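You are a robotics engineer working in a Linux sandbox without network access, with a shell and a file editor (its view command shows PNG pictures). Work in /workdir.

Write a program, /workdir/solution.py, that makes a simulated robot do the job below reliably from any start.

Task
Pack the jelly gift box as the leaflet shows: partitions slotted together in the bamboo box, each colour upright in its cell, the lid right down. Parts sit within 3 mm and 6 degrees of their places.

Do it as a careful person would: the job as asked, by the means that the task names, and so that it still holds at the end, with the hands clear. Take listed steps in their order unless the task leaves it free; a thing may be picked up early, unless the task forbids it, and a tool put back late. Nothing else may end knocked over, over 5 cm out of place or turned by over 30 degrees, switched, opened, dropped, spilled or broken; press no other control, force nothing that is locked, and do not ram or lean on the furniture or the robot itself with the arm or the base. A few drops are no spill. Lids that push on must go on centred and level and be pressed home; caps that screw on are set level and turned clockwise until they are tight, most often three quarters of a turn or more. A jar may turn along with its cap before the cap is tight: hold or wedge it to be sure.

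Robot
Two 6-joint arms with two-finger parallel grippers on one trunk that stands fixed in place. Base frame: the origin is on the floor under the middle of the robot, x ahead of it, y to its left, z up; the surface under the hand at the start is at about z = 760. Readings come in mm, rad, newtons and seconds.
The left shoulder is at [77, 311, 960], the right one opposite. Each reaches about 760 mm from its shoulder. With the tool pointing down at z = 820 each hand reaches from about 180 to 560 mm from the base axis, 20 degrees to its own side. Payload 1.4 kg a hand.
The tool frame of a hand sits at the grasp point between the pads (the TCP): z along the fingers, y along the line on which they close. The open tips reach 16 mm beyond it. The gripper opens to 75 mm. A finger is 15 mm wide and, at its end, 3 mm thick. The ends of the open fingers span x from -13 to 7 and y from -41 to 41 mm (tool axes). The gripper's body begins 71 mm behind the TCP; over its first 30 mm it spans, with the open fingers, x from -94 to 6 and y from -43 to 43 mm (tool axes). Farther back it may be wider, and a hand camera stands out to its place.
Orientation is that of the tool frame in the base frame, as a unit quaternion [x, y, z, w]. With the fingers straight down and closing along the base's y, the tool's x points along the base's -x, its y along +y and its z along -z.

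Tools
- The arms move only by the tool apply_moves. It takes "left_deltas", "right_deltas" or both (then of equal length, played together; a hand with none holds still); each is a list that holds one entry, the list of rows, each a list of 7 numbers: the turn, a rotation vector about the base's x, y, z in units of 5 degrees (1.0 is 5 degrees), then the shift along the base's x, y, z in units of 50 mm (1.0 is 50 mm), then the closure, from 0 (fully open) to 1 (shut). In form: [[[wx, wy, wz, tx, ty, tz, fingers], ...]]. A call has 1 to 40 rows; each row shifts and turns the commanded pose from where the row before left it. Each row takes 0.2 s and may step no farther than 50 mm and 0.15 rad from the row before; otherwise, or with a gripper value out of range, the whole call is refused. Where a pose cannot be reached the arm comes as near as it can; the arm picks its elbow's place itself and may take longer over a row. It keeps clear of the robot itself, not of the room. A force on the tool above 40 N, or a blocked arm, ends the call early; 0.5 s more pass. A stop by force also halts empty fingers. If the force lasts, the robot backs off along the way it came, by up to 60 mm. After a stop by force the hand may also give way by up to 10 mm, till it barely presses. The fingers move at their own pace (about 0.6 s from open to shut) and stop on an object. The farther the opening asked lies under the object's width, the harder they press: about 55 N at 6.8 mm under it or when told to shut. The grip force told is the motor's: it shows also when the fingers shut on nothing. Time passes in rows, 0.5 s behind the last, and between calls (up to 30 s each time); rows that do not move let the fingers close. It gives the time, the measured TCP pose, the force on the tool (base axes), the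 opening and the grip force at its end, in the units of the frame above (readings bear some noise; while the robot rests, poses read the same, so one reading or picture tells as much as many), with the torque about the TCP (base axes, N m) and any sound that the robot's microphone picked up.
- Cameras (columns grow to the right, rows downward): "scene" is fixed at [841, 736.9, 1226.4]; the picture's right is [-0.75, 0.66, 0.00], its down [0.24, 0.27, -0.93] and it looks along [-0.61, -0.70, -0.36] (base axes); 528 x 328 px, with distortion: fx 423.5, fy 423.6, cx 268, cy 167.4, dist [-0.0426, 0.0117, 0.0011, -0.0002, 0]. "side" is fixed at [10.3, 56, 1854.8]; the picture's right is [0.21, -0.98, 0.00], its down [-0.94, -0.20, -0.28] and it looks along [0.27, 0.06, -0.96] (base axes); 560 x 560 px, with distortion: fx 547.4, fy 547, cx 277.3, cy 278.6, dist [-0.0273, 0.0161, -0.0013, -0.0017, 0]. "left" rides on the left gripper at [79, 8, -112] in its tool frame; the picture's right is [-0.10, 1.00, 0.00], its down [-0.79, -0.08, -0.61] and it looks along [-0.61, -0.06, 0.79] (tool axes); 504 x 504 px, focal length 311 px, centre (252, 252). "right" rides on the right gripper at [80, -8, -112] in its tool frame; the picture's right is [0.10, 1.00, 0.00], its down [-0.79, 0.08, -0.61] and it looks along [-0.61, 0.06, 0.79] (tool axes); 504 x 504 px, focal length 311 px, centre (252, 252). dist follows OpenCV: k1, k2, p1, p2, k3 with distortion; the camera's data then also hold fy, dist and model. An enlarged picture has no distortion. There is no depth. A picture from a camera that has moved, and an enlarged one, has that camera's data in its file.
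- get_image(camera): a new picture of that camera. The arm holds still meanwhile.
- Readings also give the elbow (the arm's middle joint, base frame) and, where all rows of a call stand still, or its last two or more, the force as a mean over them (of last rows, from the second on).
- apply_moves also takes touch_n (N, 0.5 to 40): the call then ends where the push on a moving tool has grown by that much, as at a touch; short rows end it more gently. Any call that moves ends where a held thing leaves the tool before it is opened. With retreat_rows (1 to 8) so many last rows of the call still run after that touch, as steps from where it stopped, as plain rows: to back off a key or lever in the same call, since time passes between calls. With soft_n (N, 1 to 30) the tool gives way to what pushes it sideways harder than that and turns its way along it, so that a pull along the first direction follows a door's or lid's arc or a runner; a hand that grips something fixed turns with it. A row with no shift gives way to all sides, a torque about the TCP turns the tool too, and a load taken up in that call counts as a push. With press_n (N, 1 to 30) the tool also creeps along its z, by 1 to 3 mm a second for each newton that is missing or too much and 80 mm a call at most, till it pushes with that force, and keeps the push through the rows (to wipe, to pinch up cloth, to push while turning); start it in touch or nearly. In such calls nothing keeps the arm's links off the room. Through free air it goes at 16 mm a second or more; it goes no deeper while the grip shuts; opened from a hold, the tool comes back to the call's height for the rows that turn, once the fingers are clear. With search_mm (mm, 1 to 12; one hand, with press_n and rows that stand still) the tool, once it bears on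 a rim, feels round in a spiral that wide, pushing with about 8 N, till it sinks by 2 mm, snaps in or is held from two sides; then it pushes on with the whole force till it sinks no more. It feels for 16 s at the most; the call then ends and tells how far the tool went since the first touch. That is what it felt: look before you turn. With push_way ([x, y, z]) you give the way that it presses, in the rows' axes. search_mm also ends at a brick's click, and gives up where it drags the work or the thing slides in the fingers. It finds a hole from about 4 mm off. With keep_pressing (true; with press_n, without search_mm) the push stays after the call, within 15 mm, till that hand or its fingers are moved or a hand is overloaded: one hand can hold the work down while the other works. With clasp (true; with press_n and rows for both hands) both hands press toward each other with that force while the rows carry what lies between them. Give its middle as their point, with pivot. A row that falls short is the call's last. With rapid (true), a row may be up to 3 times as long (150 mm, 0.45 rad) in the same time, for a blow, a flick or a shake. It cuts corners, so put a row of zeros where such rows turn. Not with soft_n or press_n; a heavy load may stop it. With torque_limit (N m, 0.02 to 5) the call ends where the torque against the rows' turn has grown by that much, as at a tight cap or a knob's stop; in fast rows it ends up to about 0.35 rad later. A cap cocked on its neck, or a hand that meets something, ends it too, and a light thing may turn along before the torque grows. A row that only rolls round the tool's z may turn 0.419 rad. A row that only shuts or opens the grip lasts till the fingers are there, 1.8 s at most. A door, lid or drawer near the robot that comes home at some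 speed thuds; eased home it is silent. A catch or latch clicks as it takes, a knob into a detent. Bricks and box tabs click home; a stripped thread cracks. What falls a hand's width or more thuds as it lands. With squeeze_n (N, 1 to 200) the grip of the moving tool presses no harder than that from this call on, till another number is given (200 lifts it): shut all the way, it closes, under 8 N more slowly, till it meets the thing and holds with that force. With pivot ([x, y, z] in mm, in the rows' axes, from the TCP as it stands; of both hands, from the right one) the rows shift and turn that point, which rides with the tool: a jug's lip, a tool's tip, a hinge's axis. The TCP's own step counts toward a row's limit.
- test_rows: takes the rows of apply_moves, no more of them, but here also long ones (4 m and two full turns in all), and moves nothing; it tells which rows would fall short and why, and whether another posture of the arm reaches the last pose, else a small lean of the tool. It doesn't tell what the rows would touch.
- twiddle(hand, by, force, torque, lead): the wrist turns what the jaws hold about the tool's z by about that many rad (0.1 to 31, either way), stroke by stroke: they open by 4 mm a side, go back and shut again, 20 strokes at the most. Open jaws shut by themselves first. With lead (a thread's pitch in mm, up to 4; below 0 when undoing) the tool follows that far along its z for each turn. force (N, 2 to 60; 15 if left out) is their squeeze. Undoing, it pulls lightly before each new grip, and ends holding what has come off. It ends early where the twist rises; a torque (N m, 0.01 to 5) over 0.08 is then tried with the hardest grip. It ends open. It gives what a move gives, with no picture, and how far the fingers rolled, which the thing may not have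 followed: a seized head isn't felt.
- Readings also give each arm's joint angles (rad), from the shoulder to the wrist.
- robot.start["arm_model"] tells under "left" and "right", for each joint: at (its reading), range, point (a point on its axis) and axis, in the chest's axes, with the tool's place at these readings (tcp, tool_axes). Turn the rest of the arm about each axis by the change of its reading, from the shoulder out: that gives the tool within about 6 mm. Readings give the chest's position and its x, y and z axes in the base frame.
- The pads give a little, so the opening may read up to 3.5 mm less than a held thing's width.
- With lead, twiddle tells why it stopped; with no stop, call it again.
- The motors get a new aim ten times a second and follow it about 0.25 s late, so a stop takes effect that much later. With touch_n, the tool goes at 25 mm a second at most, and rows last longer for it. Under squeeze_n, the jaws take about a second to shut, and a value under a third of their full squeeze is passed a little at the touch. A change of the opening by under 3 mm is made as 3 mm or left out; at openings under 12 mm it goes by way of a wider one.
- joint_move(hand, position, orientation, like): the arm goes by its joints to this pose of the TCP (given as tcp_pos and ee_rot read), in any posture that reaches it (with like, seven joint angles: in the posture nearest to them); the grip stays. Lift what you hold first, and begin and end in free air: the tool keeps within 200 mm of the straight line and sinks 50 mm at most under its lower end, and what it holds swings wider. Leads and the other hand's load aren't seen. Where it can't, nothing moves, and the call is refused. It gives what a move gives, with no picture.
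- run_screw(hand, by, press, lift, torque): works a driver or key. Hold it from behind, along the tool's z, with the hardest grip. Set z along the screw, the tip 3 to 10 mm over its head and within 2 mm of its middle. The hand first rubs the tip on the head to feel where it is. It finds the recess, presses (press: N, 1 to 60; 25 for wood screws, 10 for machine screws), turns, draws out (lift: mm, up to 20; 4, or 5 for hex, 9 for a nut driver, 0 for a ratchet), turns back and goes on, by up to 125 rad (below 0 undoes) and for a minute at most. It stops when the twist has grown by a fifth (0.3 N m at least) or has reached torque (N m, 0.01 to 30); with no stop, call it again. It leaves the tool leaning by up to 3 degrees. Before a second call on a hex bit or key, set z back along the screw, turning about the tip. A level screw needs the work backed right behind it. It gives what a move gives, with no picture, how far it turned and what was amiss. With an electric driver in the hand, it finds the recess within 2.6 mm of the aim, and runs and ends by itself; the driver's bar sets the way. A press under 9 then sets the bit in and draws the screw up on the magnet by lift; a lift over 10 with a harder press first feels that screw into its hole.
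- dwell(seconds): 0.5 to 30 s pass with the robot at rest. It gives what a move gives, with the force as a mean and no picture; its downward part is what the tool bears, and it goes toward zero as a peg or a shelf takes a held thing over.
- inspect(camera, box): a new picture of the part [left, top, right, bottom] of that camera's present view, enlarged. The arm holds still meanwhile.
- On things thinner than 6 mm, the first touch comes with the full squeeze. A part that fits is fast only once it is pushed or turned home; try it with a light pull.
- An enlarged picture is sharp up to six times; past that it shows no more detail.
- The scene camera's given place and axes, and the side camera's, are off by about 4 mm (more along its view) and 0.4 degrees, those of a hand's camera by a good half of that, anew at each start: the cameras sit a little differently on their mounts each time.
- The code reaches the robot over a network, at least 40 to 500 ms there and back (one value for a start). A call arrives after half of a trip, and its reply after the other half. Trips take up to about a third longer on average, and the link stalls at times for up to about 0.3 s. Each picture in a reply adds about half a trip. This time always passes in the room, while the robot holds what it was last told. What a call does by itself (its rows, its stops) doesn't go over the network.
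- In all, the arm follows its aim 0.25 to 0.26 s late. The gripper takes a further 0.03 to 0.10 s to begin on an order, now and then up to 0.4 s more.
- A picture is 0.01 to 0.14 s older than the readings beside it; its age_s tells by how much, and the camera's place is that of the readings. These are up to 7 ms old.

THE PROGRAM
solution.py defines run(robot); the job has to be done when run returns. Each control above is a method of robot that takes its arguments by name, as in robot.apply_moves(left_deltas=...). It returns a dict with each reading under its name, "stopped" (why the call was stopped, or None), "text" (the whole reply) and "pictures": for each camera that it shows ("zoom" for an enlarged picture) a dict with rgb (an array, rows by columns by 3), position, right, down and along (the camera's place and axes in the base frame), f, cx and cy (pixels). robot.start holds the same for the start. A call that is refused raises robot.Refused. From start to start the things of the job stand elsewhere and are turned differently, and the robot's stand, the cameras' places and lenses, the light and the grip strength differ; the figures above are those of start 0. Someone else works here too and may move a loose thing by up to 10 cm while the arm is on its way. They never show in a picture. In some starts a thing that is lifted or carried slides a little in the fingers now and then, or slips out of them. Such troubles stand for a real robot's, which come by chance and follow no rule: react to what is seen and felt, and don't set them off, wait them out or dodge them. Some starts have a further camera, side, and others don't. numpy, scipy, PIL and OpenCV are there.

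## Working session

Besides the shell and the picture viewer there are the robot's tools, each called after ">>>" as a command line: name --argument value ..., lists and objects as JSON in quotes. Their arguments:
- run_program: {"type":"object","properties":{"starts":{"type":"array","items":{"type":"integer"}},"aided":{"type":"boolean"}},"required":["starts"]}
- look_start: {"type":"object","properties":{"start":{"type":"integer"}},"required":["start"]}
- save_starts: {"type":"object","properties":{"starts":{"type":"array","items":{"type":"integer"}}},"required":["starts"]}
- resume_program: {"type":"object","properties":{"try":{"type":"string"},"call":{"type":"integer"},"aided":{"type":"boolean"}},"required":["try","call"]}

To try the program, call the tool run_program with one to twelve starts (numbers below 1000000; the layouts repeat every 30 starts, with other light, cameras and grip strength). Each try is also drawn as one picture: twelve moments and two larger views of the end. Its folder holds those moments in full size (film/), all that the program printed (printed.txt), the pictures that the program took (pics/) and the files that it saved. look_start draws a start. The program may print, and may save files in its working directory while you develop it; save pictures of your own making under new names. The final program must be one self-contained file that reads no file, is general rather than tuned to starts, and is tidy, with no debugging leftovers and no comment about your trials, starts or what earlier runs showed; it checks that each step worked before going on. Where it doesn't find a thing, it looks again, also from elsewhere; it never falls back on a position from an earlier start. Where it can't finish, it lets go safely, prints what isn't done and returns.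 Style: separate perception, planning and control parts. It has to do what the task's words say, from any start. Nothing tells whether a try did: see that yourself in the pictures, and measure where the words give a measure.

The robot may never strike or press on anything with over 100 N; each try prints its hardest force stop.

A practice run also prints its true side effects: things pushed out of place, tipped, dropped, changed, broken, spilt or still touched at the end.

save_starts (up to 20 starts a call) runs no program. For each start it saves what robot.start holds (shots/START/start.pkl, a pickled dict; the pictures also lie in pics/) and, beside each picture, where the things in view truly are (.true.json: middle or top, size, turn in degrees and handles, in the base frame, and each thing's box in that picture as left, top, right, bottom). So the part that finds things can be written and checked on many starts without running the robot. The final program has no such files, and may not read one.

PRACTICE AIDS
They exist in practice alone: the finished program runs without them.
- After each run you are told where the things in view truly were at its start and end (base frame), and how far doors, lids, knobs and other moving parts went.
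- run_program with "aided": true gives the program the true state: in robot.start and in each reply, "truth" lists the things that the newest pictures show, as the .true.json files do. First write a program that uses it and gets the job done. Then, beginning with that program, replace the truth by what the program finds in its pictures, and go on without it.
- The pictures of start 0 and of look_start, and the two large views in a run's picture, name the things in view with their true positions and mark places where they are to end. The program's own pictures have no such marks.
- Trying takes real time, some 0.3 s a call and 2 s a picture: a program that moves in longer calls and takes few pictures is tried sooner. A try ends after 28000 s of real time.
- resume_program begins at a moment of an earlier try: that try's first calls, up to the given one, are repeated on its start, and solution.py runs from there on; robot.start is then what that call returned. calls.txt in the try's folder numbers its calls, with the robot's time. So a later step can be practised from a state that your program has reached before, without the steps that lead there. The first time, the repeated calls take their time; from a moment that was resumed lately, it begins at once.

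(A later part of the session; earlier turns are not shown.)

View /workdir/v/a.png

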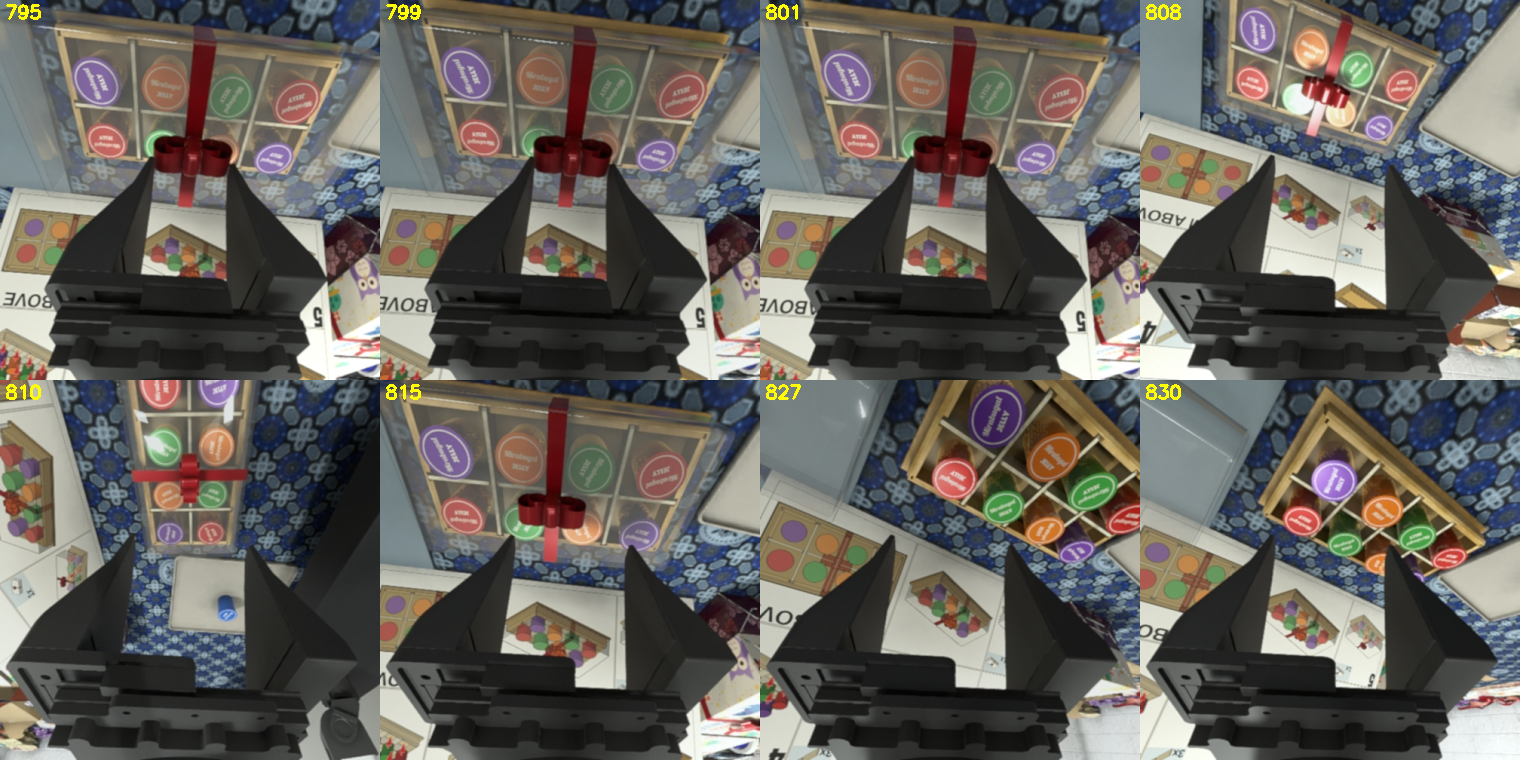

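View /workdir/v/b.png

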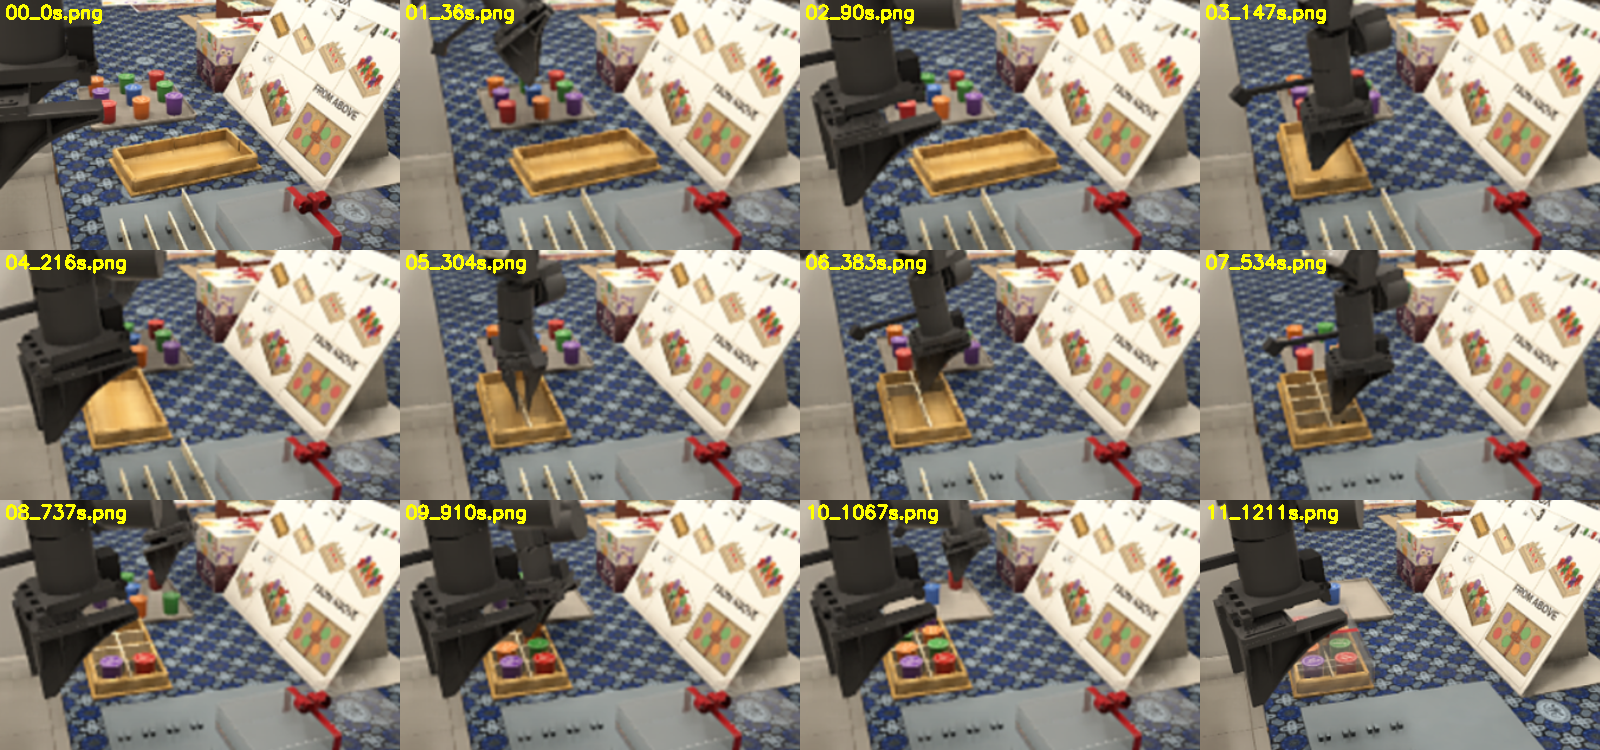

